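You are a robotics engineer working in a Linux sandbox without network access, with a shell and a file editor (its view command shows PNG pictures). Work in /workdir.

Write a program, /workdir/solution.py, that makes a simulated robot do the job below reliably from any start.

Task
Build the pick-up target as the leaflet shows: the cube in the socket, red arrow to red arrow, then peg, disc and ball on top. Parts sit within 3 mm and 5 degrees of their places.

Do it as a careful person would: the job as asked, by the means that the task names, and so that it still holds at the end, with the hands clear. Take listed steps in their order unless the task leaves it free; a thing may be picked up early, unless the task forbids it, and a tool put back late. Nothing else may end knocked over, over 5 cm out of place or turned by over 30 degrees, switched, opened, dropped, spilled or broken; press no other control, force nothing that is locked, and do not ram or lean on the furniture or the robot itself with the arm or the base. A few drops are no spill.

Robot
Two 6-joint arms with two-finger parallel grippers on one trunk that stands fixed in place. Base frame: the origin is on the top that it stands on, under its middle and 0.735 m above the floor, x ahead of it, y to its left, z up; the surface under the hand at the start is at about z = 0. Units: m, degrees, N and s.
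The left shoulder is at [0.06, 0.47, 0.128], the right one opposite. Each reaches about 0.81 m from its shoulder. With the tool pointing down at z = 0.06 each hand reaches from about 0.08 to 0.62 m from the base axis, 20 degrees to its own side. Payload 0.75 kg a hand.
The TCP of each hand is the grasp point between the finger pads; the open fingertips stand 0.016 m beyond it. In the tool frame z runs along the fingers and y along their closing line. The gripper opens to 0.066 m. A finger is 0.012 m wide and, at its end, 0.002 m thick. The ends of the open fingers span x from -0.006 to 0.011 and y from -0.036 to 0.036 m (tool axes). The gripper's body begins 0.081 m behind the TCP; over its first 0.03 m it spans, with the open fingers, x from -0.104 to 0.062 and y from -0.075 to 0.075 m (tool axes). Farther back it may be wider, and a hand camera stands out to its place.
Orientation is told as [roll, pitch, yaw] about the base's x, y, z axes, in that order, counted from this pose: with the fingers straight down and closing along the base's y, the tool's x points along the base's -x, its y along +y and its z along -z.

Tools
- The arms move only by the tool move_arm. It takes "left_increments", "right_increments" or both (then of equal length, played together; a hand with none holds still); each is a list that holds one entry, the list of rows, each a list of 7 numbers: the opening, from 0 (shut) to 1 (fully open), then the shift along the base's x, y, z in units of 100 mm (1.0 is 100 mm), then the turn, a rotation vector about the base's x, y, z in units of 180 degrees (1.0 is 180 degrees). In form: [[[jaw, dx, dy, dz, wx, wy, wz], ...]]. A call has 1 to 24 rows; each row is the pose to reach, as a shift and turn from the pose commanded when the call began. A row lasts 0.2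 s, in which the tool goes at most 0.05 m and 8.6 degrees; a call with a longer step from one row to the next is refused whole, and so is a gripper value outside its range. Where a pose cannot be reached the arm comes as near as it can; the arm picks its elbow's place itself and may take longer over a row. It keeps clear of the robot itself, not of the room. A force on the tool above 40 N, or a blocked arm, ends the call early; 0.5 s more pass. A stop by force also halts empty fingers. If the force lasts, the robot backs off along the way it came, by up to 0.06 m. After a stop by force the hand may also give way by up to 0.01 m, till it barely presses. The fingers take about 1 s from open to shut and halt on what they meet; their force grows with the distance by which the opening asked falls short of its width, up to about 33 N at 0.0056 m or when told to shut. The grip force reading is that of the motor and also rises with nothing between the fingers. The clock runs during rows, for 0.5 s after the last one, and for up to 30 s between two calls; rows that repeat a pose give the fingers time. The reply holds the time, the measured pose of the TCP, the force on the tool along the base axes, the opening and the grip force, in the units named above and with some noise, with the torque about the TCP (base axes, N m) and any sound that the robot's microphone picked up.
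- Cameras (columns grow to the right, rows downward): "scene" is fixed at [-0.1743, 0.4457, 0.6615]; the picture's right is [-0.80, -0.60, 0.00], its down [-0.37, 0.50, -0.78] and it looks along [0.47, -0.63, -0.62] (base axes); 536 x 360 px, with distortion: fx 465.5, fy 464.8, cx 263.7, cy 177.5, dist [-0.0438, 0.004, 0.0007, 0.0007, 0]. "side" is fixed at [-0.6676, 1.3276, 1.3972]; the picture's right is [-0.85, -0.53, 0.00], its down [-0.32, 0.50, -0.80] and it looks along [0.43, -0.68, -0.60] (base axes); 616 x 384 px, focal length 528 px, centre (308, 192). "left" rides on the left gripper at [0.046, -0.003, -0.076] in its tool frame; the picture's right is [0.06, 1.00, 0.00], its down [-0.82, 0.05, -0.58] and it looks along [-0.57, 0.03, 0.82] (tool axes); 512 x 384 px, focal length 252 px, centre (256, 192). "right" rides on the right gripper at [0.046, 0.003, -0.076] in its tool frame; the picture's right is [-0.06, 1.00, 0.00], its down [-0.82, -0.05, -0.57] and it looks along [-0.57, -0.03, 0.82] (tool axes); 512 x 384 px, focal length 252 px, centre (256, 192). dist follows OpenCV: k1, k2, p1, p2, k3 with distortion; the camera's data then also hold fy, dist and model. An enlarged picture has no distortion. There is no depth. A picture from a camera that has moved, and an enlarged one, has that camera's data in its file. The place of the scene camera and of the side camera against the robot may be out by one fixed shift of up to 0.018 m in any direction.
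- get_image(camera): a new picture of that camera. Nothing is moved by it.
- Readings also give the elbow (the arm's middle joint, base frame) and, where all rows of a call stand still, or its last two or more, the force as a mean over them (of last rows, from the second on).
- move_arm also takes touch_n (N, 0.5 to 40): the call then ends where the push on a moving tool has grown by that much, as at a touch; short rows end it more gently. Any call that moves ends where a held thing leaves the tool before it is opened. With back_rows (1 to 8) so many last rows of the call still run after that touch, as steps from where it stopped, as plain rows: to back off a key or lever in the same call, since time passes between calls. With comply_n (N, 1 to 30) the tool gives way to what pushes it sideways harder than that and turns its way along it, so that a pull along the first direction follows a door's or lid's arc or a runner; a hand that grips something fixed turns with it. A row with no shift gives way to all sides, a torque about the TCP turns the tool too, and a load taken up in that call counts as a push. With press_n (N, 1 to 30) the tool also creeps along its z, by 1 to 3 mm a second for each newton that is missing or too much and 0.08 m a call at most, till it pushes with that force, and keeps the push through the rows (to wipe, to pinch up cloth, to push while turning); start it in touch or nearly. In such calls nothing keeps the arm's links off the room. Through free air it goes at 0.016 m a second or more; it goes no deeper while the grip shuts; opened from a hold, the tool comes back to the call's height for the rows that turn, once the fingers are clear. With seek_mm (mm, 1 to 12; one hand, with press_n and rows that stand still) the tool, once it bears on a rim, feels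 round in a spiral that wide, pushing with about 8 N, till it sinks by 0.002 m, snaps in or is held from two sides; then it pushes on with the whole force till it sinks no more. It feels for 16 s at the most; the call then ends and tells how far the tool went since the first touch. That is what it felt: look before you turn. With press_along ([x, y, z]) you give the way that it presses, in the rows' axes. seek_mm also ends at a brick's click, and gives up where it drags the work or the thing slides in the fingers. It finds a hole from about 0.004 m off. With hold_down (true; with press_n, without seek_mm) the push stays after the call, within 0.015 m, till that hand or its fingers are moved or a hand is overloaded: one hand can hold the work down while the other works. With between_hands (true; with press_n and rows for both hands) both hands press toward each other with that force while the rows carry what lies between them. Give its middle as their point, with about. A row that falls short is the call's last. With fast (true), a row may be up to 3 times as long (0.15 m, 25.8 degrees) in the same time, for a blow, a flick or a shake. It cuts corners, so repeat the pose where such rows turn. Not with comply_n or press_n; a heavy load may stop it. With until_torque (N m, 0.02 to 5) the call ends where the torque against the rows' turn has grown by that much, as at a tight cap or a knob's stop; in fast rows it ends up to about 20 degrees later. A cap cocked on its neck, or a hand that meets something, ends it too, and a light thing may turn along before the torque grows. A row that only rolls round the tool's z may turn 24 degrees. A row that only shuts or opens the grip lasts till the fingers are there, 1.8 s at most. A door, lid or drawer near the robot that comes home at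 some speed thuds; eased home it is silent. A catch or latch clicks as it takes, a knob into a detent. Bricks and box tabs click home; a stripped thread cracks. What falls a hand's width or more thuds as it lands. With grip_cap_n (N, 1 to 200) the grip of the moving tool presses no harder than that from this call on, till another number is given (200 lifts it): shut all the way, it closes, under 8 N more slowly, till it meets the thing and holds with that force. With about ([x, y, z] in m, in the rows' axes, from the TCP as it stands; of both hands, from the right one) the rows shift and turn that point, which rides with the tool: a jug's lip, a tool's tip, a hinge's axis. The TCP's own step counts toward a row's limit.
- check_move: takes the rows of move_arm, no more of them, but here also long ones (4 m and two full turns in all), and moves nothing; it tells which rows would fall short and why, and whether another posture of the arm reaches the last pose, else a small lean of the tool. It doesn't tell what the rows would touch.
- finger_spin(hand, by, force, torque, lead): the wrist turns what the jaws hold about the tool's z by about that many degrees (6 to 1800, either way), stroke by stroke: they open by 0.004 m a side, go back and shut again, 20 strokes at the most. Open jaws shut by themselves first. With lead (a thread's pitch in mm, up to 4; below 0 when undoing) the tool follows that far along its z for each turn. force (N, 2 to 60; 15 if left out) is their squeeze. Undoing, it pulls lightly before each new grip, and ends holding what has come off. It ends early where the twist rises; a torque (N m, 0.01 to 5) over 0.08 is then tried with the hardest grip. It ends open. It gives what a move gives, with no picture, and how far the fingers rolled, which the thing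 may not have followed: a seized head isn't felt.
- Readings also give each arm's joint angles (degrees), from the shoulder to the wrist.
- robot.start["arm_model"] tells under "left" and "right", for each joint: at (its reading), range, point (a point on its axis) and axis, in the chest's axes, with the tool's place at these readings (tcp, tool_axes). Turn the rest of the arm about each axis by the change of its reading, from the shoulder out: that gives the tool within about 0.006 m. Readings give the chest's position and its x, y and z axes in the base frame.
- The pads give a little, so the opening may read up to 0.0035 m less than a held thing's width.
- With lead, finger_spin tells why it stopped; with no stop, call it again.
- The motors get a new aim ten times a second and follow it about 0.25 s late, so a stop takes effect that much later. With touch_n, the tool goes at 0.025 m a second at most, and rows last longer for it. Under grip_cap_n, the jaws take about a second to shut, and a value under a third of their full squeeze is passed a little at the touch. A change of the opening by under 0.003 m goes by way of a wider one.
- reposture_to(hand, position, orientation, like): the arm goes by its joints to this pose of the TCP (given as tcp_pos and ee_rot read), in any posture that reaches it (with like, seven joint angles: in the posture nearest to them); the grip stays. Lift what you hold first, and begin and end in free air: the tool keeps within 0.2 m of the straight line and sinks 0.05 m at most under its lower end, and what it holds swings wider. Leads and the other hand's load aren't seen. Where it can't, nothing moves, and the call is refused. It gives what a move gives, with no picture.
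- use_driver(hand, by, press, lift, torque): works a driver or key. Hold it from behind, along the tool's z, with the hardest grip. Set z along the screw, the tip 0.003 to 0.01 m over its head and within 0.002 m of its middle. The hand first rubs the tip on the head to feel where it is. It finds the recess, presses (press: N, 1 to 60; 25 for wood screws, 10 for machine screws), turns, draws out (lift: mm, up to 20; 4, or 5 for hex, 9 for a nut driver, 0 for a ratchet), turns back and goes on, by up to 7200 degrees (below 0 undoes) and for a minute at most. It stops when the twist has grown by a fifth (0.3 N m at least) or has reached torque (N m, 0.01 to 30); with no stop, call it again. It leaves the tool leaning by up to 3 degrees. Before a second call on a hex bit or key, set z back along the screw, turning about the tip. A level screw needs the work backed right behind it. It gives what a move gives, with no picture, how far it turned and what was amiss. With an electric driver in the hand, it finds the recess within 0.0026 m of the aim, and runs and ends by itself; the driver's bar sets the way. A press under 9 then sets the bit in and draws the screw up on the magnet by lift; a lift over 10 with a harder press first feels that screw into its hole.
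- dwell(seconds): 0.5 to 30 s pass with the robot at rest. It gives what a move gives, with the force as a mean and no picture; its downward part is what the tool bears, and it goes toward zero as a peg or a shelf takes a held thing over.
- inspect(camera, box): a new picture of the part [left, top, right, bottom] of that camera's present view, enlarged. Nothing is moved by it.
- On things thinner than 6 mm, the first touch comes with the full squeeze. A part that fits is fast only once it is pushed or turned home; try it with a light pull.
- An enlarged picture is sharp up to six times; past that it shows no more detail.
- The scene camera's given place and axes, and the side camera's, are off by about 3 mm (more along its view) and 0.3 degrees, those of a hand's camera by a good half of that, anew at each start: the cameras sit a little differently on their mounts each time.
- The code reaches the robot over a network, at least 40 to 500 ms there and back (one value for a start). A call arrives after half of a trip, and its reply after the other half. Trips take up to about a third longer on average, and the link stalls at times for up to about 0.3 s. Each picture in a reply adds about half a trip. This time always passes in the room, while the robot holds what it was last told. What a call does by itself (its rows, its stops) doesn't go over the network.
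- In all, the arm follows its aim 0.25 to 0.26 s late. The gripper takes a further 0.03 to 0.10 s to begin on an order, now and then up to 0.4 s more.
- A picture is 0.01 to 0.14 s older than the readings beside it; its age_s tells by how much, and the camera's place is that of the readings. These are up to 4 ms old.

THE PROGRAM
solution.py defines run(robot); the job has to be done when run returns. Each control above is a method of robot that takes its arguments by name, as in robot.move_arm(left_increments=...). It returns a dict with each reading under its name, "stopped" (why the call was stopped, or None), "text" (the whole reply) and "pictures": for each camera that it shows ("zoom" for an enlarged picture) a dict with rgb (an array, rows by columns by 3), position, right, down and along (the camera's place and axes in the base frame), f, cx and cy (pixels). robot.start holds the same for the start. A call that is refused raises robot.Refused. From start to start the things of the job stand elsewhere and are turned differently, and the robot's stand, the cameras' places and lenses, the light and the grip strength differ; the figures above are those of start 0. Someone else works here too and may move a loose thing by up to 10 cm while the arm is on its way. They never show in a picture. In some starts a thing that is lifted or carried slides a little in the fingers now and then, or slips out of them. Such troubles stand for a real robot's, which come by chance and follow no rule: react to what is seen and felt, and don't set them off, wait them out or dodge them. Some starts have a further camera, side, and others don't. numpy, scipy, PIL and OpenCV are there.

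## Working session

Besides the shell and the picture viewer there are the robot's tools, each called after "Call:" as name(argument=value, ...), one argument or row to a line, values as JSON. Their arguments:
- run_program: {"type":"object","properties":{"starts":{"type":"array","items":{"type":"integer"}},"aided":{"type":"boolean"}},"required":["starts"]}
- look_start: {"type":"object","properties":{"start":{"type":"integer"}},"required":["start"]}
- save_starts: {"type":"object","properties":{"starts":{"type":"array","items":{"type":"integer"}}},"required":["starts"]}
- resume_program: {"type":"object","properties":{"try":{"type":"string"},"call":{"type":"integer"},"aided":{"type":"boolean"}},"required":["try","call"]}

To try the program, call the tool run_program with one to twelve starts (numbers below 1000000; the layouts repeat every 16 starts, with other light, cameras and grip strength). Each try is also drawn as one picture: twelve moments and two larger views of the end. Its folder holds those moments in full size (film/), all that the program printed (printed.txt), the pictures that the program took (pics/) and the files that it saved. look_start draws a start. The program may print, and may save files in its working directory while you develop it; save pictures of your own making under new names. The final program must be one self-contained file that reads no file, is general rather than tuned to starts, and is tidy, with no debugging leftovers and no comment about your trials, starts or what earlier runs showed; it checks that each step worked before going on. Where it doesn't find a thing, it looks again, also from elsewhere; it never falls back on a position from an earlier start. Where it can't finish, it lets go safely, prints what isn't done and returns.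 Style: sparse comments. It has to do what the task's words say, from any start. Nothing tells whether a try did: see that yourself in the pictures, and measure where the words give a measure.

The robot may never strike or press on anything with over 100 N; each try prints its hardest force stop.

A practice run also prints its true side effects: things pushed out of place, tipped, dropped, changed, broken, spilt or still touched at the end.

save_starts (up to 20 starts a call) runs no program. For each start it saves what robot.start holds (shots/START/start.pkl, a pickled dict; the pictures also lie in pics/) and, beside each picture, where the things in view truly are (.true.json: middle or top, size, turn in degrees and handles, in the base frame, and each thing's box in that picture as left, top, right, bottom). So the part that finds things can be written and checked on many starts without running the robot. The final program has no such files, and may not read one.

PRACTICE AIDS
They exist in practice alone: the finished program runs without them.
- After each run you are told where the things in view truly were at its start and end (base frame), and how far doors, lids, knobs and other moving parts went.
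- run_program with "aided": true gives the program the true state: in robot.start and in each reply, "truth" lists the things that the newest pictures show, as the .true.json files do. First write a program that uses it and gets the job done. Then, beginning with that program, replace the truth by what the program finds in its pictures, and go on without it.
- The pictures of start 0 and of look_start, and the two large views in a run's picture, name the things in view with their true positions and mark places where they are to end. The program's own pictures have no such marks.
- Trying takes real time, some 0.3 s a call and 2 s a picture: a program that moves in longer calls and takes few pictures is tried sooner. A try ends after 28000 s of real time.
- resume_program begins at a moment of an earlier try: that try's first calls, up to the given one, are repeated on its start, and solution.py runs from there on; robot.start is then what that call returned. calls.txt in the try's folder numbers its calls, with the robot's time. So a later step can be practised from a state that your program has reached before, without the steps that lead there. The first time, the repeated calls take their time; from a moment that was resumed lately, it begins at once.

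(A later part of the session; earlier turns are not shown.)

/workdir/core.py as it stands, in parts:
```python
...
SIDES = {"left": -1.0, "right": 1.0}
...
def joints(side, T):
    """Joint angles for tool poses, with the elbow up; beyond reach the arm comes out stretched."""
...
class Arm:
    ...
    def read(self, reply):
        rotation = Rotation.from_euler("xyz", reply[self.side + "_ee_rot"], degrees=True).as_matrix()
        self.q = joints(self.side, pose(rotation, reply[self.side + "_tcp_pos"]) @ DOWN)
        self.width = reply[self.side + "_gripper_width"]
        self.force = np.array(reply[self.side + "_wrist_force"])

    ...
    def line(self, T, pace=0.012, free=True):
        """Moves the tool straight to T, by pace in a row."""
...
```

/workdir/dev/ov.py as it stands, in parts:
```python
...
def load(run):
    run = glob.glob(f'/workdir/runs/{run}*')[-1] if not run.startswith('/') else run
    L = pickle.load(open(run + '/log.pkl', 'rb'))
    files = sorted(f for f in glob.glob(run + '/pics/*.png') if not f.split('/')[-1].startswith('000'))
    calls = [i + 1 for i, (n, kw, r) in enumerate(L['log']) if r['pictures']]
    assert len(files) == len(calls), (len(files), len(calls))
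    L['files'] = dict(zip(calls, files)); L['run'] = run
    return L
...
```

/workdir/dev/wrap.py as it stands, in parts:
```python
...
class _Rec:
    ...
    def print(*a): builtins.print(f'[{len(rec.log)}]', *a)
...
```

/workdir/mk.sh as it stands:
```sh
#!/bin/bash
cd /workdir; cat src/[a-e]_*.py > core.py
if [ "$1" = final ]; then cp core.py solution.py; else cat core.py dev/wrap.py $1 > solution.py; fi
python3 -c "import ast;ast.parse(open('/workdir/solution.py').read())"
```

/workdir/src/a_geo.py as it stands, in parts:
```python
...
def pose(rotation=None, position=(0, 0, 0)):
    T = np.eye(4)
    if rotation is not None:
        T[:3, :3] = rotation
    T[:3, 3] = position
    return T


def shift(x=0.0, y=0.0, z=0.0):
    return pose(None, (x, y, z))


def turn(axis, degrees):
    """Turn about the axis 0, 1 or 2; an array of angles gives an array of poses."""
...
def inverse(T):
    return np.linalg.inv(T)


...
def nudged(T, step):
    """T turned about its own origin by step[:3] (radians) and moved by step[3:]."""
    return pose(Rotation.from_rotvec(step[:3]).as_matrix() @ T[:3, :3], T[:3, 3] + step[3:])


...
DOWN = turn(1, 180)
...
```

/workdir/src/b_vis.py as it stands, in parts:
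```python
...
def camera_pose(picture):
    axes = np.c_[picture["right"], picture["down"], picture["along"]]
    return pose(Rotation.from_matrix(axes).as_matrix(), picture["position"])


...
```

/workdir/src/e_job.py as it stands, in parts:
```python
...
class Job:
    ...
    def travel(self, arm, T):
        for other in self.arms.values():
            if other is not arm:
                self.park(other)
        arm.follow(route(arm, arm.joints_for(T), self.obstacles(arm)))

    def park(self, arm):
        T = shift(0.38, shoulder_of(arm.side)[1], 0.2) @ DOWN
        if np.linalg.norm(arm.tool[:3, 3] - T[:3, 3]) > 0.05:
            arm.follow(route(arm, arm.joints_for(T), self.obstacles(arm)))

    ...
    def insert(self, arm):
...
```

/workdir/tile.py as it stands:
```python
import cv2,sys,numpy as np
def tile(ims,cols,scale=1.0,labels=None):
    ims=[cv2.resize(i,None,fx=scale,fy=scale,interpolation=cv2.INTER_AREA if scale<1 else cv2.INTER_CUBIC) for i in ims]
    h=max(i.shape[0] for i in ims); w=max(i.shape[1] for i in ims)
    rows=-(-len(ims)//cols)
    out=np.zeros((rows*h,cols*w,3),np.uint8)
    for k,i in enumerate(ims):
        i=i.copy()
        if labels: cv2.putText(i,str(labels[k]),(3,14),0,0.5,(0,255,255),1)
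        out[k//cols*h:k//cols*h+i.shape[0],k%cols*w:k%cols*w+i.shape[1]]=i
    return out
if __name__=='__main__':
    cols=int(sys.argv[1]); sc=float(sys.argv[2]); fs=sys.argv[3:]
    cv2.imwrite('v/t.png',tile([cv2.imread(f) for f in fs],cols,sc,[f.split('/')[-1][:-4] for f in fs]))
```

```bash
cd /workdir && head -n -22 runs/008_start8/printed.txt | cut -c1-175
```

```text
[1]   spot scene leaflet 0.82 seen 1.00 marks 0.00 [486.04 -78.1   -5.48] tilt 0.8 hd -3.5 | true [480. -77. 133.] tilt 0 yaw -93.0
[3]   spot scene plate 0.90 seen 0.97 marks 0.56 [254.52 -54.53  -1.84] tilt 0.6 hd 0.0
[5]   spot scene ball 0.87 seen 1.00 marks 0.00 [ 327.78 -163.72   15.17] tilt 0.1 hd 8.4 | true [ 318. -159.   25.] tilt 0 yaw 150.0
[7]   spot scene peg 0.72 seen 1.00 marks 0.00 [ 257.43 -207.01   47.27] tilt 0.1 hd 38.0 | true [ 255. -212.   48.] tilt 0 yaw 90.0
[9]   spot scene cube 0.98 seen 1.00 marks 0.92 [171.82 184.61  16.16] tilt 0.3 hd -176.1 | true [162. 189.  25.] tilt 0 yaw 94.0
[11]   spot scene disc 0.94 seen 1.00 marks 0.89 [254.42 192.71   7.12] tilt 0.1 hd -1.0 | true [247. 195.  13.] tilt 0 yaw -7.0
[16]   track left plate 0.98 seen 0.93 [235.04 -54.7   10.28] tilt 1.5 hd -4.1
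[18]   track left plate 0.99 seen 0.84 [253.76 -51.39   6.74] tilt 0.3 hd -0.7
[20]   track left plate 0.95 seen 0.88 [249.86 -48.55   9.06] tilt 0.0 hd -0.2
[22]   track left plate 0.98 seen 0.90 [253.59 -49.56   7.02] tilt 0.6 hd -0.1
[24]   track left plate 0.99 seen 0.84 [249.57 -46.02   7.99] tilt 0.1 hd -0.4
[28]   track right plate 0.99 seen 0.95 [234.3  -19.63   9.97] tilt 4.7 hd -2.3
[30]   track right plate 0.99 seen 0.89 [252.29 -54.11   8.02] tilt 1.3 hd -1.6
[32]   track right plate 0.97 seen 0.89 [253.05 -48.99  11.62] tilt 0.6 hd -0.7
[34]   track right plate 0.99 seen 0.85 [236.89 -51.32   8.38] tilt 0.1 hd -1.1
[36]   track right plate 0.99 seen 0.85 [238.32 -51.82   8.58] tilt 0.1 hd -0.9
[38]   track scene plate 0.92 seen 0.97 [253.77 -53.66  -0.67] tilt 0.5 hd 0.1
[40]   track side plate 0.96 seen 0.98 [254.22 -53.6   -1.36] tilt 0.4 hd -0.1
[40]   calib [240.63 -51.5    8.  ] tilt 0.0 hd -0.9 [ 0.74  0.39 -0.13 -2.02  0.3   4.07 -0.09 -0.04 -0.03  0.06 -1.17 -1.3 ] [-0.07  0.5  -0.39 -2.58  3.68 -1.57  0.01  0.02
[42]   spot scene cube 0.98 seen 1.00 marks 0.95 [158.52 186.9   25.08] tilt 0.3 hd -176.1 | true [162. 189.  25.] tilt 0 yaw 94.0
[42] cube plan 4.58 left
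[45]   track left cube 0.89 seen 1.00 [159.15 187.2   26.11] tilt 0.5 hd -177.3 | true [162. 189.  25.] tilt 0 yaw 94.0
[47]   track left cube 0.96 seen 1.00 [159.01 187.05  25.86] tilt 0.6 hd -177.2 | true [162. 189.  25.] tilt 0 yaw 94.0
[49]   track left cube 0.98 seen 0.91 [159.06 187.07  26.06] tilt 0.7 hd -177.3 | true [162. 189.  25.] tilt 0 yaw 94.0
[52]   load cube 0.99 w 0.0493 in [-0.38  0.2   9.77] [ 0.37 -0.5 ] [159.   190.25  71.71] tilt 0.6 hd -177.4 | true [162. 191.  70.] tilt 0 yaw 94.0
[55]   track left plate 0.86 seen 0.34 [240.38 -50.88   7.73] tilt 0.1 hd -1.0
[56]   load cube 0.95 w 0.0491 in [ 0.98 -0.65 13.25] [-1.86 -0.04] [238.52 -51.53  67.53] tilt 2.1 hd -1.1 | true [244. -51.  67.] tilt 2 yaw -90.0
[58]   track left plate 0.84 seen 0.32 [240.23 -51.15   7.84] tilt 0.0 hd -1.0
[59]   load cube 0.97 w 0.0491 in [ 1.69 -0.95 13.4 ] [-1.8  -0.14] [240.95 -51.21  50.36] tilt 0.2 hd -1.0 | true [246. -50.  49.] tilt 0 yaw -90.0
[60] cube poised True [0.27 0.58 0.02] [ 0.69 -0.06  0.15] h 18.5
[61] cube entered 15.1 of 14.5 [-4.1 11.6  6.9]
[64]   track left plate 0.87 seen 0.31 [240.15 -50.8    7.95] tilt 0.0 hd -1.0
[65]   load cube 0.95 w 0.0491 in [ 1.91  0.36 13.15] [-1.99 -0.37] [240.1  -50.    51.42] tilt 0.4 hd -1.0 | true [245. -49.  51.] tilt 1 yaw -90.0
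[66] cube poised True [-0.4   0.14 -1.28] [0.44 0.17 0.01] h 17.2
[67] cube entered 2.7 of 14.5 [-0.8  2.5  1. ]
[68] cube pushed 1.0 [ 1.2 -3.4 13.5]
[69] cube pushed 0.9 [-2.6  6.  11.5]
[72]   track left plate 0.97 seen 0.39 [240.42 -50.8    7.48] tilt 0.2 hd -0.9
[73]   track left cube 0.95 seen 0.89 [240.54 -51.42  33.57] tilt 0.2 hd -0.9 | true [245. -50.  33.] tilt 0 yaw -90.0
[73] cube seated? [ 0.  -0.7  1.1] 0.2 0.97 0.95
[75]   spot scene peg 0.95 seen 0.76 marks 0.00 [ 251.03 -214.1    47.71] tilt 0.1 hd -3.3 | true [ 255. -212.   48.] tilt 0 yaw 90.0
[75] peg plan 0.13 right
[78]   track right peg 0.82 seen 0.93 [ 247.87 -215.1    51.03] tilt 0.3 hd -2.5 | true [ 255. -212.   48.] tilt 0 yaw 90.0
[80]   track right peg 0.81 seen 0.93 [ 247.59 -215.08   50.28] tilt 0.4 hd -0.1 | true [ 255. -212.   48.] tilt 0 yaw 90.0
[83]   track right peg 0.83 seen 0.92 [ 247.66 -214.58   50.06] tilt 0.3 hd 1.4 | true [ 255. -212.   48.] tilt 0 yaw 90.0
[87]   load peg 0.97 w 0.0145 in [ 2.51  0.54 23.76] [-7.65  0.45] [ 247.56 -213.94   95.73] tilt 0.9 hd 1.3 | true [ 254. -212.   94.] tilt 1 yaw 91.0
[89]   track right cube 0.98 seen 0.64 [240.48 -52.45  34.36] tilt 0.4 hd -0.9 | true [245. -50.  33.] tilt 0 yaw -90.0
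[90]   load peg 0.97 w 0.0145 in [ 1.63  1.1  23.64] [-7.4   0.37] [239.24 -51.84 124.14] tilt 0.1 hd 1.3 | true [244. -50. 123.] tilt 0 yaw 91.0
[92]   track right cube 0.96 seen 0.73 [240.52 -52.59  34.51] tilt 0.4 hd -0.9 | true [245. -50.  33.] tilt 0 yaw -90.0
[93]   load peg 0.96 w 0.0145 in [ 2.83  0.56 23.95] [-7.51  0.36] [239.91 -51.98 105.43] tilt 0.1 hd 1.1 | true [245. -50. 104.] tilt 0 yaw 91.0
[98] peg poised True [ 0.36  0.17 -0.83] [-0.06 -0.03  0.11] h 33.2
[99] peg entered 29.6 of 30.0 [-4.  -8.8  4.6]
[102]   track right cube 0.95 seen 0.68 [240.4  -52.36  34.65] tilt 0.5 hd -0.9 | true [245. -50.  33.] tilt 0 yaw -90.0
[103]   load peg 0.95 w 0.0145 in [ 3.66  0.73 24.6 ] [-9.43  0.15] [239.23 -54.32 106.08] tilt 2.4 hd 0.9 | true [244. -52. 105.] tilt 2 yaw 92.0
[104] peg poised True [-0.04 -0.09  0.09] [-0.06 -0.04 -0.22] h 34.1
[105] peg entered 20.7 of 30.0 [-1.5 -2.   2. ]
[106] peg pushed 0.4 [ 0.6  2.6 12.6]
[107] peg pushed 0.4 [-0.4  0.1 11.6]
[110]   track right cube 0.89 seen 0.66 [240.01 -52.36  34.62] tilt 0.5 hd -0.9 | true [245. -50.  33.] tilt 0 yaw -90.0
[111]   track right peg 0.94 seen 0.66 [239.75 -52.87  72.5 ] tilt 0.3 hd 5.1 | true [245. -50.  70.] tilt 0 yaw 92.0
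[111] peg seated? [ 0.  -0.5  2.9] 0.3 0.89 0.94
[113]   spot scene disc 0.96 seen 1.00 marks 0.91 [241.56 194.72  15.43] tilt 0.2 hd -0.1 | true [247. 195.  13.] tilt 0 yaw -7.0
[113] disc plan 0.1 left
[116]   track left disc 0.87 seen 1.00 [243.5  194.2   14.13] tilt 0.8 hd 0.3 | true [247. 195.  13.] tilt 0 yaw -7.0
[118]   track left disc 0.89 seen 1.00 [243.43 193.91  14.07] tilt 0.8 hd -0.8 | true [247. 195.  13.] tilt 0 yaw -7.0
[121]   track left disc 0.87 seen 1.00 [243.15 194.    13.72] tilt 0.8 hd -1.0 | true [247. 195.  13.] tilt 0 yaw -7.0
[124]   load disc 0.83 w 0.0372 in [-0.41 -1.37  6.29] [-7.27  0.02] [245.41 192.32  63.58] tilt 1.6 hd -0.8 | true [249. 193.  62.] tilt 1 yaw -5.0
[126]   track left peg 0.93 seen 0.25 [240.21 -50.67  72.5 ] tilt 0.5 hd 5.1 | true [245. -50.  70.] tilt 0 yaw 92.0
[127]   load disc 0.81 w 0.037 in [-1.37 -1.48  7.37] [-9.35 -0.12] [238.15 -54.46 145.12] tilt 3.1 hd -20.9 | true [243. -55. 144.] tilt 4 yaw -21.0
[129]   track left peg 0.91 seen 0.17 [240.45 -51.07  72.5 ] tilt 1.2 hd 5.1 | true [245. -50.  70.] tilt 0 yaw 92.0
[130]   load disc 0.76 w 0.037 in [-0.91 -1.22  7.3 ] [-9.3  -0.13] [240.76 -50.92 130.85] tilt 0.4 hd -20.8 | true [245. -51. 129.] tilt 1 yaw -21.0
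[131] disc poised True [-0.19 -0.14 -0.94] [ 0.    0.07 -0.02] h 15.1
[132] disc entered 10.5 of 12.0 [ 0.5 -0.4 10.6]
[135]   track left peg 0.92 seen 0.20 [240.34 -51.15  72.5 ] tilt 1.3 hd 5.1 | true [245. -51.  70.] tilt 0 yaw 92.0
[136]   load disc 0.82 w 0.037 in [-1.23 -1.13  7.39] [-9.51 -0.17] [241.66 -52.47 133.01] tilt 0.2 hd -20.5 | true [246. -52. 132.] tilt 1 yaw -21.0
[140] disc poised True [ 0.04  0.45 -0.35] [-0.39 -0.    0.13] h 15.7
[141] disc entered 4.7 of 12.0 [-1.5  4.1  1.6]
```

View /workdir/runs/008_start8/film.png

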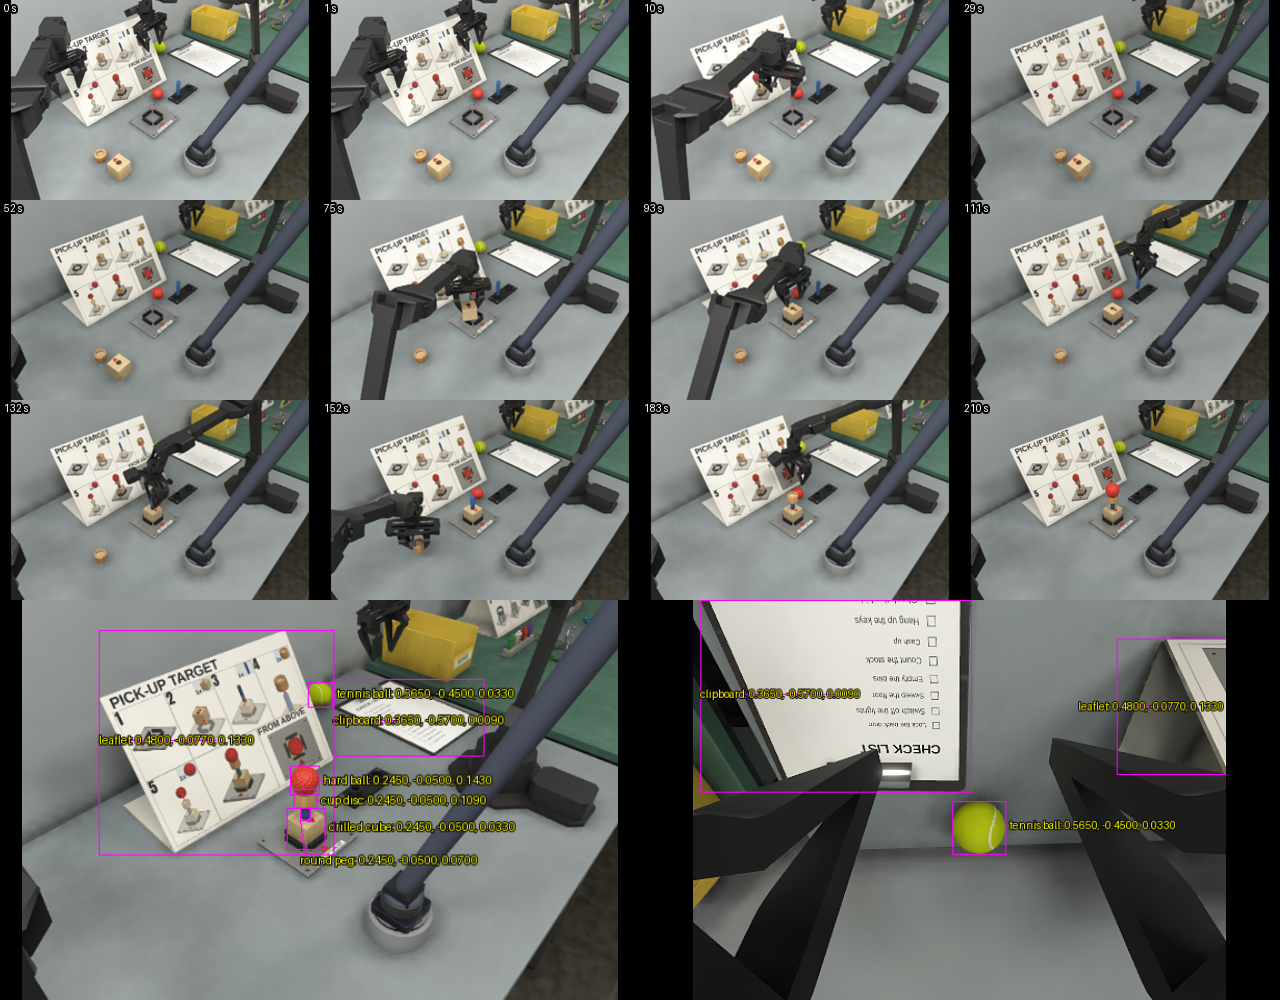

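```bash
cd /workdir && cat > dev/seq.py <<'EOF'
import sys; sys.path.insert(0,'/workdir/dev')
from ov import *
np.set_printoptions(precision=2,suppress=True,linewidth=200)
L=load(sys.argv[1]); side=sys.argv[2]; a,b=int(sys.argv[3]),int(sys.argv[4]); part=sys.argv[5] if len(sys.argv)>5 else ''
def rd(r):
    R=Rotation.from_euler('xyz',r[side+'_ee_rot'],degrees=True).as_matrix()
    return pose(R,r[side+'_tcp_pos'])@DOWN
cmd=rd(L['start']); 
for i,(n,kw,r) in enumerate(L['log']):
    if n!='move_arm' or side+'_increments' not in kw: continue
    row=np.array(kw[side+'_increments'][0][-1])
    cmd=nudged(cmd,np.r_[row[4:]*np.pi,row[1:4]/10])
    if a<=i+1<=b:
        T=rd(r); q=joints(side,T); c=joints(side,cmd)
        print(i+1,len(kw[side+'_increments'][0]),'q',q,'cmd-q',c-q,'p',T[:3,3]*1000,'F',r[side+'_wrist_force'],'w',r[side+'_gripper_width'],[(t['centre'],t['tilt']) for t in r.get('truth') or [] if part and part in t['name']])
EOF
python3 dev/seq.py 008 left 53 71 cube; python3 dev/seq.py 008 right 88 109 peg;  python3 dev/seq.py 008 left 125 145 disc; python3 dev/seq.py 008 right 160 173 hard
```

```text
53 24 q [69.99 34.27 64.68  2.28 80.54 30.24] cmd-q [ 0.25  0.6  -1.29 -0.08  0.51  0.29] p [229.3 -17.8  96.2] F [-3.3, 10.3, -3.1] w 0.0491 [([0.233, -0.017, 0.079], 3)]
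54 6 q [70.15 43.69 50.18  2.26 85.5  65.81] cmd-q [-0.05  0.87 -2.01  0.58  0.99 -0.19] p [240.  -51.7  84. ] F [-4.2, 13.3, -3.1] w 0.0491 [([0.243, -0.051, 0.067], 2)]
57 3 q [70.59 43.81 53.23  0.26 81.87 66.55] cmd-q [ 0.12 -0.91 -0.86  0.22  0.44  0.05] p [242.7 -51.1  66.8] F [1.7, -4.3, -2.1] w 0.0491 [([0.246, -0.05, 0.049], 0)]
60 1 q [70.69 43.75 53.15  0.07 81.93 66.78] cmd-q [ 0.04 -0.86 -1.63  0.42  0.38 -0.18] p [242.4 -51.4  67.8] F [0.9, 0.2, -4.0] w 0.0491 [([0.246, -0.051, 0.05], 0)]
61 6 q [70.74 44.59 52.26  0.03 82.07 66.83] cmd-q [-0.    1.29 -0.9   0.45  0.3  -0.23] p [242.9 -53.6  64.4] F [-4.1, 11.6, 6.9] w 0.0491 [([0.247, -0.052, 0.047], 0)]
62 2 q [70.73 44.53 51.12  0.07 83.18 66.52] cmd-q [ 0.01 -0.91 -1.4   0.4   0.69 -0.26] p [243.1 -54.4  70.9] F [-0.4, 1.6, -4.5] w 0.0491 [([0.247, -0.053, 0.054], 0)]
63 1 q [70.73 43.67 53.34  0.07 81.82 66.51] cmd-q [-0.41 -1.07 -1.    0.76  0.67 -0.27] p [242.  -51.2  67.6] F [2.8, -7.4, -1.8] w 0.0491 [([0.246, -0.05, 0.05], 0)]
66 1 q [70.7  43.64 53.64  0.27 81.1  66.56] cmd-q [-0.39 -1.45 -0.22  0.63 -0.16 -0.33] p [242.  -52.6  66.4] F [4.3, -15.1, -0.8] w 0.0491 [([0.246, -0.051, 0.049], 0)]
67 6 q [70.63 44.74 54.38  0.51 80.22 66.55] cmd-q [-0.32  0.9  -1.14  0.39  0.79 -0.31] p [241.4 -51.3  51.9] F [-0.8, 2.5, 1.0] w 0.0491 [([0.245, -0.05, 0.034], 1)]
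68 2 q [70.69 44.84 54.53  0.4  79.71 66.72] cmd-q [-0.38  1.17 -0.24  0.5  -0.18 -0.18] p [241.6 -52.3  50.2] F [1.2, -3.4, 13.5] w 0.0491 [([0.246, -0.051, 0.033], 0)]
69 2 q [70.68 44.82 54.59  0.4  79.67 66.71] cmd-q [-0.37  1.21 -0.34  0.5  -0.39 -0.18] p [241.6 -52.2  50.1] F [-2.6, 6.0, 11.5] w 0.0491 [([0.246, -0.051, 0.033], 0)]
70 3 q [70.63 45.29 55.12  0.41 78.89 66.86] cmd-q [-0.33  0.74 -0.87  0.49  0.4  -0.32] p [241.9 -51.8  42.8] F [0.7, -1.5, 3.2] w 0.0659 [([0.245, -0.05, 0.033], 0)]
71 8 q [70.82 43.57 46.27  0.44 89.15 66.62] cmd-q [ 0.04 -1.39 -0.81  0.63  0.32 -0.37] p [240.4 -53.2 105.5] F [0.4, -0.2, -4.1] w 0.0659 [([0.245, -0.05, 0.033], 0)]
88 7 q [66.96 14.11 86.84  2.03 67.88  7.55] cmd-q [ 0.43  0.92 -1.46 -0.75  0.6   0.26] p [235.6 -40.3 151.7] F [-3.6, -8.0, -2.7] w 0.0145 [([0.244, -0.051, 0.123], 0)]
91 3 q [66.89 15.13 88.91  2.12 64.79  7.24] cmd-q [ 0.07  0.62 -0.03 -0.59 -0.12  0.44] p [236.6 -39.2 133.5] F [-0.2, 1.9, 3.4] w 0.0145 [([0.245, -0.05, 0.104], 0)]
94 1 q [66.79 15.66 88.3   2.12 64.87  7.24] cmd-q [ 0.16  0.54 -0.69 -0.59 -0.19  0.44] p [238.4 -37.1 132.6] F [-3.4, -7.9, -3.1] w 0.0145 [([0.247, -0.047, 0.103], 0)]
95 1 q [66.93 15.63 88.33  2.1  64.96  7.39] cmd-q [ 0.38 -0.55  0.28 -0.57 -0.29  0.29] p [237.2 -37.1 132.6] F [1.6, 3.7, -0.8] w 0.0145 [([0.246, -0.048, 0.103], 0)]
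96 1 q [66.79 15.64 88.62  2.18 64.97  7.23] cmd-q [ 0.19 -0.56  0.14 -0.65 -0.3   0.45] p [237.5 -38.7 130.9] F [2.9, 8.4, 0.5] w 0.0145 [([0.246, -0.049, 0.102], 0)]
97 1 q [66.74 15.2  89.91  2.22 63.61  7.2 ] cmd-q [ 0.24 -1.02  0.26 -0.71 -0.4   0.5 ] p [237.2 -40.2 128. ] F [3.1, 10.3, 0.0] w 0.0145 [([0.245, -0.051, 0.098], 0)]
98 1 q [66.78 14.8  90.    2.12 63.32  7.26] cmd-q [ 0.2  -0.84 -1.02 -0.61 -0.11  0.45] p [237.4 -39.7 130.9] F [1.0, 1.0, -4.3] w 0.0145 [([0.246, -0.05, 0.101], 1)]
99 6 q [66.75 15.69 89.37  2.14 63.25  7.32] cmd-q [ 0.23  1.04 -0.46 -0.62 -0.02  0.38] p [238.9 -36.8 127.3] F [-4.0, -8.8, 4.6] w 0.0145 [([0.247, -0.047, 0.098], 1)]
100 2 q [66.75 15.66 88.17  2.17 64.89  7.38] cmd-q [ 0.23 -1.15 -0.57 -0.65 -0.06  0.3 ] p [238.7 -36.6 133.4] F [-0.1, 0.2, -5.1] w 0.0145 [([0.247, -0.047, 0.104], 1)]
101 1 q [66.8  15.03 88.75  2.17 65.45  7.26] cmd-q [ 0.41 -0.99  0.33 -0.64 -0.15  0.51] p [236.5 -40.8 134.8] F [3.9, 9.5, -0.2] w 0.0145 [([0.245, -0.052, 0.105], 2)]
104 1 q [67.06 13.5  91.75  1.56 60.98  8.06] cmd-q [ 0.36 -0.92  0.25 -0.77 -0.37  0.65] p [236.8 -40.  133. ] F [4.4, 9.7, 0.3] w 0.0145 [([0.245, -0.05, 0.103], 1)]
105 6 q [67.07 14.93 92.17  1.59 60.55  8.09] cmd-q [ 0.35  0.64 -0.25 -0.78  0.09  0.61] p [236.5 -40.5 119.3] F [-1.5, -2.0, 2.0] w 0.0145 [([0.245, -0.051, 0.09], 0)]
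106 6 q [67.11 16.14 94.51  1.53 56.5   8.14] cmd-q [ 0.31  1.    0.3  -0.79 -0.3   0.85] p [237.1 -39.2  99.2] F [0.6, 2.6, 12.6] w 0.0145 [([0.245, -0.05, 0.07], 1)]
107 1 q [67.1  16.09 94.59  1.51 56.37  8.14] cmd-q [ 0.32  1.01  0.32 -0.79 -0.73  0.86] p [237.2 -39.2  99.2] F [-0.4, 0.1, 11.6] w 0.0145 [([0.245, -0.05, 0.07], 1)]
108 3 q [67.1  16.38 95.13  1.47 55.76  8.06] cmd-q [ 0.32  0.72 -0.21 -0.74 -0.12  0.94] p [237.  -40.1  94.3] F [0.9, 0.6, 3.7] w 0.0376 [([0.245, -0.05, 0.07], 0)]
109 8 q [67.15 11.47 90.36  1.62 65.31  7.86] cmd-q [ 0.48 -1.03 -0.59 -0.68 -0.    0.48] p [232.4 -47.7 154. ] F [0.3, 1.1, -5.3] w 0.0376 [([0.245, -0.05, 0.07], 0)]
125 10 q [70.53 37.31 48.26  1.54 87.6   1.26] cmd-q [ 0.14  0.42 -1.03 -0.79  0.24  0.27] p [238.9 -52.3 155.5] F [-4.2, 11.3, -3.8] w 0.037 [([0.243, -0.054, 0.144], 4)]
128 3 q [70.31 33.99 57.03  1.19 79.54  1.18] cmd-q [ 0.17 -1.71  0.55 -1.04 -0.73  0.4 ] p [241.4 -49.  141.1] F [5.0, -15.0, 0.4] w 0.037 [([0.245, -0.051, 0.129], 1)]
131 1 q [70.3  33.44 58.52  1.36 77.7   1.18] cmd-q [ 0.18 -1.52  0.23 -0.74 -0.44  0.41] p [241.3 -50.  138.8] F [5.6, -15.9, 1.2] w 0.037 [([0.245, -0.052, 0.127], 1)]
132 6 q [70.24 33.73 58.9   1.5  76.93  0.98] cmd-q [ 0.23  1.3  -0.27 -0.86  0.37  0.6 ] p [241.8 -51.2 134.3] F [0.5, -0.4, 10.6] w 0.037 [([0.246, -0.053, 0.123], 1)]
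133 2 q [70.21 33.59 57.18  1.49 78.69  1.  ] cmd-q [ 0.27 -1.45 -0.15 -0.87 -0.49  0.58] p [242.1 -51.2 144.6] F [-0.1, 0.7, -4.1] w 0.037 [([0.246, -0.054, 0.133], 1)]
134 1 q [70.2  33.88 56.87  1.41 79.3   1.51] cmd-q [ 0.64  0.46 -0.76 -1.18  0.19  0.54] p [242.1 -50.2 143.3] F [-3.2, 7.5, -1.5] w 0.037 [([0.246, -0.052, 0.132], 1)]
137 1 q [70.4  34.11 57.52  1.03 79.23  1.58] cmd-q [ 0.49  0.54 -0.32 -0.8   0.27  0.47] p [240.9 -48.5 137.3] F [-0.8, -0.1, 3.8] w 0.037 [([0.245, -0.05, 0.126], 2)]
138 1 q [70.35 32.89 59.01  1.4  77.16  1.41] cmd-q [ 0.15 -1.25 -0.16 -0.81 -0.24  0.24] p [240.7 -50.2 141.6] F [5.1, -14.3, 2.8] w 0.037 [([0.245, -0.052, 0.13], 0)]
139 1 q [70.16 33.04 59.24  1.55 76.88  1.18] cmd-q [ 0.28  0.49 -0.31 -0.95  0.07  0.46] p [242.  -49.9 139. ] F [-0.8, 1.5, 1.9] w 0.037 [([0.246, -0.052, 0.127], 0)]
140 1 q [70.25 32.7  59.76  1.43 76.6   1.29] cmd-q [ 0.51 -1.18 -0.56 -0.83  0.32  0.35] p [241.2 -49.1 139.4] F [3.2, -9.5, -1.2] w 0.037 [([0.245, -0.051, 0.128], 0)]
141 6 q [70.42 33.86 59.71  1.24 76.69  1.41] cmd-q [ 0.34  0.47 -0.61 -0.64  0.27  0.24] p [240.3 -49.4 128.5] F [-1.5, 4.1, 1.6] w 0.037 [([0.245, -0.051, 0.117], 1)]
142 2 q [70.39 34.26 60.38  1.25 75.33  1.35] cmd-q [ 0.37  0.3  -0.01 -0.65 -0.28  0.32] p [241.3 -51.3 121.6] F [0.9, -2.0, 3.1] w 0.037 [([0.245, -0.053, 0.11], 1)]
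143 1 q [70.39 34.27 60.46  1.25 75.24  1.34] cmd-q [ 0.37  0.28 -0.5  -0.65 -0.33  0.32] p [241.3 -51.3 121.1] F [-3.6, 9.1, -0.2] w 0.037 [([0.245, -0.053, 0.109], 1)]
144 3 q [70.41 34.31 60.41  1.23 74.75  1.35] cmd-q [ 0.35  0.24 -0.46 -0.64  0.16  0.31] p [241.8 -53.1 121.3] F [-0.7, 2.0, 1.8] w 0.0609 [([0.245, -0.05, 0.109], 0)]
145 8 q [70.63 31.84 53.63  1.23 84.19  1.38] cmd-q [ 0.39 -1.72 -0.17 -0.63 -0.16  0.19] p [236.3 -44.4 178.7] F [0.2, -1.3, -4.3] w 0.0609 [([0.245, -0.05, 0.109], 0)]
160 8 q [66.83 19.3  72.47  2.82 84.68  8.16] cmd-q [ 0.33  0.46 -0.79 -0.74 -0.32  0.64] p [235.  -36.3 183.1] F [-3.7, -8.8, -3.2] w 0.0481 [([0.244, -0.047, 0.176], 0)]
163 4 q [66.68 19.27 76.56  2.68 80.95  8.26] cmd-q [ 0.17 -1.47  0.8  -0.92 -0.86  0.6 ] p [235.6 -39.4 161.9] F [4.8, 10.2, 2.7] w 0.0481 [([0.244, -0.051, 0.155], 1)]
166 1 q [66.7  18.38 78.64  2.38 78.57  8.61] cmd-q [ 0.41 -1.06  0.15 -0.63 -0.41  0.27] p [236.2 -40.4 158.3] F [4.8, 11.3, 1.5] w 0.0481 [([0.245, -0.052, 0.151], 1)]
167 1 q [66.91 18.29 78.56  2.26 77.96  8.52] cmd-q [ 0.32 -0.98 -0.67 -0.52  0.2   0.36] p [235.9 -37.7 159.7] F [3.2, 5.4, -0.8] w 0.0481 [([0.245, -0.049, 0.152], 1)]
168 1 q [66.89 17.95 79.27  2.43 77.96  8.47] cmd-q [ 0.34 -0.94 -0.07 -0.68  0.19  0.41] p [234.3 -40.4 158.5] F [5.0, 10.7, 1.9] w 0.0481 [([0.243, -0.052, 0.151], 1)]
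169 1 q [66.84 17.96 78.96  2.53 78.25  8.4 ] cmd-q [ 0.13  0.49 -0.72 -0.78 -0.09  0.47] p [234.5 -40.2 160.1] F [-4.2, -8.9, -3.8] w 0.0481 [([0.243, -0.051, 0.152], 1)]
170 1 q [66.81 18.26 78.72  2.53 78.19  8.38] cmd-q [ 0.09  0.46 -0.75 -0.78 -0.03  0.5 ] p [235.2 -39.  159. ] F [-3.4, -9.7, -2.5] w 0.0481 [([0.244, -0.05, 0.151], 1)]
171 6 q [66.71 19.4  78.55  2.45 78.14  8.7 ] cmd-q [ 0.19  0.55 -0.62 -0.7   0.04  0.18] p [236.8 -38.1 150.7] F [-2.9, -6.1, -0.9] w 0.0481 [([0.246, -0.049, 0.143], 0)]
172 3 q [66.71 19.44 78.48  2.45 78.16  8.7 ] cmd-q [ 0.19  0.51 -0.55 -0.7   0.02  0.18] p [236.9 -37.9 150.7] F [-1.4, -3.2, 0.4] w 0.0659 [([0.245, -0.05, 0.143], 1)]
173 8 q [66.66 18.83 67.9   2.37 88.87  8.5 ] cmd-q [ 0.24  0.32 -0.52 -0.61  0.21  0.27] p [237.8 -37.  210.9] F [-4.7, -9.2, -4.5] w 0.0659 [([0.245, -0.05, 0.143], 1)]
```

```bash
cd /workdir && cat > dev/creep.py <<'EOF'
import sys; sys.path.insert(0,'/workdir/dev')
from ov import *
np.set_printoptions(precision=2,suppress=True,linewidth=200)
L=load(sys.argv[1])
def rd(r,side):
    R=Rotation.from_euler('xyz',r[side+'_ee_rot'],degrees=True).as_matrix()
    return pose(R,r[side+'_tcp_pos'])@DOWN
M={s:inverse(rd(L['start'],s))@camera_pose(L['start']['pictures'][s]) for s in SIDES}
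last=None
for i,(n,kw,r) in enumerate(L['log']):
    if n=='move_arm': last=r; rows=len([v for k,v in kw.items() if 'incr' in k][0][0])
    elif kw.get('camera') in SIDES and last:
        s=kw['camera']; p=list(r['pictures'].values())[0]
        if n=='inspect':
            T=camera_pose(p)@inverse(M[s]); A=rd(last,s)
            print(i+1,s,rows,'dp',(T-A)[:3,3]*1000,'dq',joints(s,T)-joints(s,A),p.get('age_s'))
print(p)
EOF
python3 dev/creep.py 008
```

```text
16 left 12 dp [-0.07 -1.6  -1.36] dq [ 0.09  0.38 -0.32 -0.04  0.03  0.07] 0.031
18 left 10 dp [-0.29 -0.39  0.18] dq [ 0.03  0.04 -0.1   0.03  0.03 -0.06] 0.041
20 left 11 dp [-0.46 -0.66  0.37] dq [ 0.1   0.05 -0.13 -0.08  0.06  0.15] 0.051
22 left 11 dp [-1.15 -1.85  0.17] dq [ 0.17  0.28 -0.5   0.04  0.16  0.16] 0.028
24 left 10 dp [-0.34 -1.19  0.15] dq [ 0.06  0.21 -0.38  0.05  0.14  0.05] 0.041
28 right 15 dp [ 1.45  1.   -0.2 ] dq [-0.08  0.25 -0.32 -0.08 -0.02 -0.05] 0.026
30 right 10 dp [ 0.72  2.3  -0.86] dq [ 0.01  0.45 -0.51  0.06 -0.02  0.03] 0.043
32 right 11 dp [ 1.    1.06 -0.51] dq [-0.06  0.26 -0.15 -0.05 -0.17  0.08] 0.05
34 right 11 dp [-0.52  0.28 -0.31] dq [ 0.13  0.11 -0.12 -0.13  0.14  0.29] 0.033
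36 right 10 dp [ 1.21  0.88 -0.16] dq [-0.1   0.23 -0.31  0.01  0.05 -0.05] 0.034
45 left 6 dp [-1.73 -0.73  0.05] dq [ 0.32  0.02 -0.04  0.05  0.02  0.31] 0.04
47 left 5 dp [-1.94 -0.68 -0.07] dq [ 0.34  0.01  0.    0.08 -0.01  0.22] 0.02
49 left 6 dp [-1.66 -0.71 -0.25] dq [ 0.26  0.09 -0.06  0.17  0.03  0.13] 0.04
52 left 7 dp [-1.8  -0.77  0.31] dq [ 0.32 -0.   -0.06  0.1   0.07  0.28] 0.047
55 left 6 dp [ 0.48 -0.1   0.17] dq [-0.04  0.03 -0.09 -0.02  0.02 -0.09] 0.028
56 left 6 dp [ 0.49 -0.1   0.17] dq [-0.04  0.03 -0.09 -0.02  0.02 -0.09] 0.031
58 left 3 dp [-0.17 -0.28 -0.03] dq [ 0.07  0.05 -0.09 -0.14  0.03  0.08] 0.045
59 left 3 dp [-0.26 -0.38  0.08] dq [ 0.09  0.06 -0.13 -0.14  0.06  0.09] 0.038
64 left 1 dp [-0.28  0.71  0.17] dq [ 0.01  0.02 -0.08 -0.01  0.31  0.12] 0.035
65 left 1 dp [-0.31  0.88  0.25] dq [ 0.    0.03 -0.1  -0.    0.38  0.12] 0.028
72 left 8 dp [-0.1  -0.24 -0.19] dq [ 0.02  0.03 -0.02  0.   -0.04 -0.04] 0.035
73 left 8 dp [-0.09 -0.36  0.02] dq [ 0.02  0.05 -0.09  0.   -0.01 -0.03] 0.032
78 right 10 dp [ 1.3   0.83 -0.13] dq [-0.05  0.23 -0.18 -0.07 -0.13 -0.03] 0.023
80 right 5 dp [ 1.07  0.85 -0.75] dq [-0.02  0.24 -0.07 -0.07 -0.28  0.09] 0.054
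83 right 5 dp [ 1.18  0.73 -0.44] dq [-0.07  0.22 -0.14 -0.04 -0.18 -0.06] 0.044
87 right 7 dp [1.21 0.79 0.07] dq [-0.07  0.2  -0.21 -0.03 -0.06 -0.05] 0.037
89 right 7 dp [ 1.19  1.78 -0.  ] dq [-0.05  0.34 -0.47  0.01  0.04 -0.04] 0.031
90 right 7 dp [1.28 1.98 0.09] dq [-0.06  0.38 -0.55  0.01  0.08 -0.05] 0.021
92 right 3 dp [ 1.15  0.79 -0.22] dq [-0.1   0.17 -0.2   0.01 -0.06 -0.03] 0.031
93 right 3 dp [ 1.14  0.77 -0.43] dq [-0.1   0.19 -0.18  0.02 -0.08 -0.03] 0.051
102 right 1 dp [ 0.98  0.88 -0.83] dq [-0.07  0.27 -0.23  0.01 -0.03 -0.1 ] 0.038
103 right 1 dp [ 0.85  0.62 -1.09] dq [-0.07  0.26 -0.17  0.01 -0.02 -0.1 ] 0.028
110 right 8 dp [ 0.82  1.05 -0.34] dq [-0.03  0.22 -0.24 -0.03 -0.03 -0.04] 0.045
111 right 8 dp [ 0.59  1.19 -0.12] dq [ 0.    0.21 -0.26 -0.03 -0.02 -0.04] 0.042
116 left 12 dp [-0.27 -0.74 -0.14] dq [ 0.12  0.07 -0.05 -0.02 -0.07  0.1 ] 0.025
118 left 5 dp [ 0.18 -0.95  0.07] dq [ 0.09  0.12 -0.15 -0.05 -0.02  0.06] 0.049
121 left 6 dp [ 0.1  -0.84  0.04] dq [ 0.08  0.11 -0.16 -0.03  0.04  0.11] 0.032
124 left 7 dp [-0.06 -0.94  0.32] dq [ 0.11  0.11 -0.2  -0.02  0.12  0.09] 0.039
126 left 10 dp [-0.28 -1.56  0.38] dq [ 0.06  0.37 -0.73  0.06  0.29  0.01] 0.029
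127 left 10 dp [-0.28 -1.57  0.39] dq [ 0.06  0.37 -0.72  0.06  0.28  0.01] 0.026
129 left 3 dp [-0.22 -1.01  0.44] dq [ 0.05  0.14 -0.32  0.02  0.08  0.04] 0.053
130 left 3 dp [-0.21 -1.01  0.43] dq [ 0.05  0.14 -0.32  0.01  0.08  0.04] 0.036
135 left 1 dp [-0.   -1.32  0.41] dq [ 0.07  0.27 -0.54 -0.05  0.21  0.11] 0.046
136 left 1 dp [-0.   -1.31  0.41] dq [ 0.07  0.28 -0.55 -0.06  0.22  0.11] 0.043
146 left 8 dp [ 0.23 -0.82  0.25] dq [-0.02  0.26 -0.49  0.06  0.25 -0.06] 0.05
147 left 8 dp [ 0.13 -0.85  0.37] dq [-0.01  0.24 -0.48  0.06  0.24 -0.05] 0.03
152 right 15 dp [ 1.45  1.38 -0.41] dq [-0.04  0.36 -0.42  0.02  0.03  0.01] 0.022
154 right 5 dp [ 1.16  1.17 -0.21] dq [-0.03  0.22 -0.28  0.01 -0.06 -0.  ] 0.045
156 right 5 dp [ 1.35  1.   -0.3 ] dq [-0.08  0.23 -0.29  0.06 -0.05 -0.05] 0.045
159 right 7 dp [ 1.13  1.1  -0.26] dq [-0.03  0.23 -0.28  0.01 -0.05 -0.01] 0.042
161 right 8 dp [ 1.6   1.72 -0.23] dq [-0.07  0.38 -0.52 -0.06  0.02  0.01] 0.042
162 right 8 dp [ 1.61  1.84 -0.22] dq [-0.07  0.39 -0.54 -0.06  0.01  0.01] 0.036
164 right 4 dp [ 1.3   0.72 -0.53] dq [-0.08  0.19 -0.18 -0.07 -0.09 -0.02] 0.036
165 right 4 dp [ 1.31  0.62 -0.43] dq [-0.09  0.17 -0.17 -0.07 -0.09 -0.02] 0.039
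174 right 8 dp [ 1.23  0.84 -0.05] dq [-0.06  0.2  -0.3  -0.08 -0.   -0.07] 0.036
175 right 8 dp [ 1.23  0.85 -0.05] dq [-0.06  0.2  -0.29 -0.08 -0.01 -0.07] 0.033
{'position': array([ 0.21, -0.08,  0.28]), 'right': array([-0.82,  0.57,  0.06]), 'down': array([0.48, 0.62, 0.63]), 'along': array([ 0.33,  0.54, -0.78]), 'f': 727.5, 'cx': 257.4, 'cy': 438.9, 'age_s': 0.033}
```

```bash
cd /workdir && cat > dev/e4.py <<'EOF'
def _run(robot):
    job = Job(robot)
    for side, s in SIDES.items():
        arm = job.arms[side]
        for other in job.arms.values():
            if other is not arm: job.park(other)
        for (x, y, yaw) in ((0.25, -0.05 * -s * 1, 0), (0.25, -0.15 * s, 90 * s)):
            T = shift(x, y, 0.15) @ turn(2, yaw + 60 * s) @ turn(1, -8) @ DOWN
            job.travel(arm, T)
            for k in range(3):
                robot.inspect(camera=side, box=[200, 150, 300, 225])
                arm.read(robot.dwell(seconds=0.5))
            robot.get_image(camera=side)
            arm.read(robot.dwell(seconds=2))
            for dz in (-0.02, 0.02):
                arm.line(shift(z=dz) @ T, 0.006)
                for k in range(3):
                    arm.read(robot.dwell(seconds=0.5))
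                robot.inspect(camera=side, box=[200, 150, 300, 225])
EOF
./mk.sh dev/e4.py
```

```text
(no output)
```

Call:
run_program(
  starts=[8],
  aided=true,
)

```text
start 8: the program ran to its end; ended at 97 s after 79 calls; force stops 0; side effects: none; picture: runs/009_start8/film.png
truly, at the start (base frame, m): drilled cube middle [0.162, 0.189, 0.025], turned 94.0 degrees; round peg middle [0.255, -0.212, 0.048], turned 90.0 degrees; cup disc middle [0.247, 0.195, 0.013], turned -7.0 degrees; hard ball middle [0.318, -0.159, 0.025], turned 150.0 degrees; leaflet middle [0.48, -0.077, 0.133], turned -93.0 degrees; tennis ball middle [0.565, -0.45, 0.033], turned -90.0 degrees; camera middle [0.535, 0.45, 0.044], turned -65.0 degrees; clipboard middle [0.365, -0.57, 0.009], turned -93.0 degrees
truly, at the end (base frame, m): drilled cube middle [0.162, 0.189, 0.025], turned 94.0 degrees; round peg middle [0.255, -0.212, 0.048], turned 90.0 degrees; cup disc middle [0.247, 0.195, 0.013], turned -7.0 degrees; hard ball middle [0.318, -0.159, 0.025], turned 150.0 degrees; camera middle [0.535, 0.45, 0.044], turned -65.0 degrees; leaflet middle [0.48, -0.077, 0.133], turned -93.0 degrees; tennis ball middle [0.565, -0.45, 0.033], turned -90.0 degrees
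[79] cpu 1 sim 96.8
```

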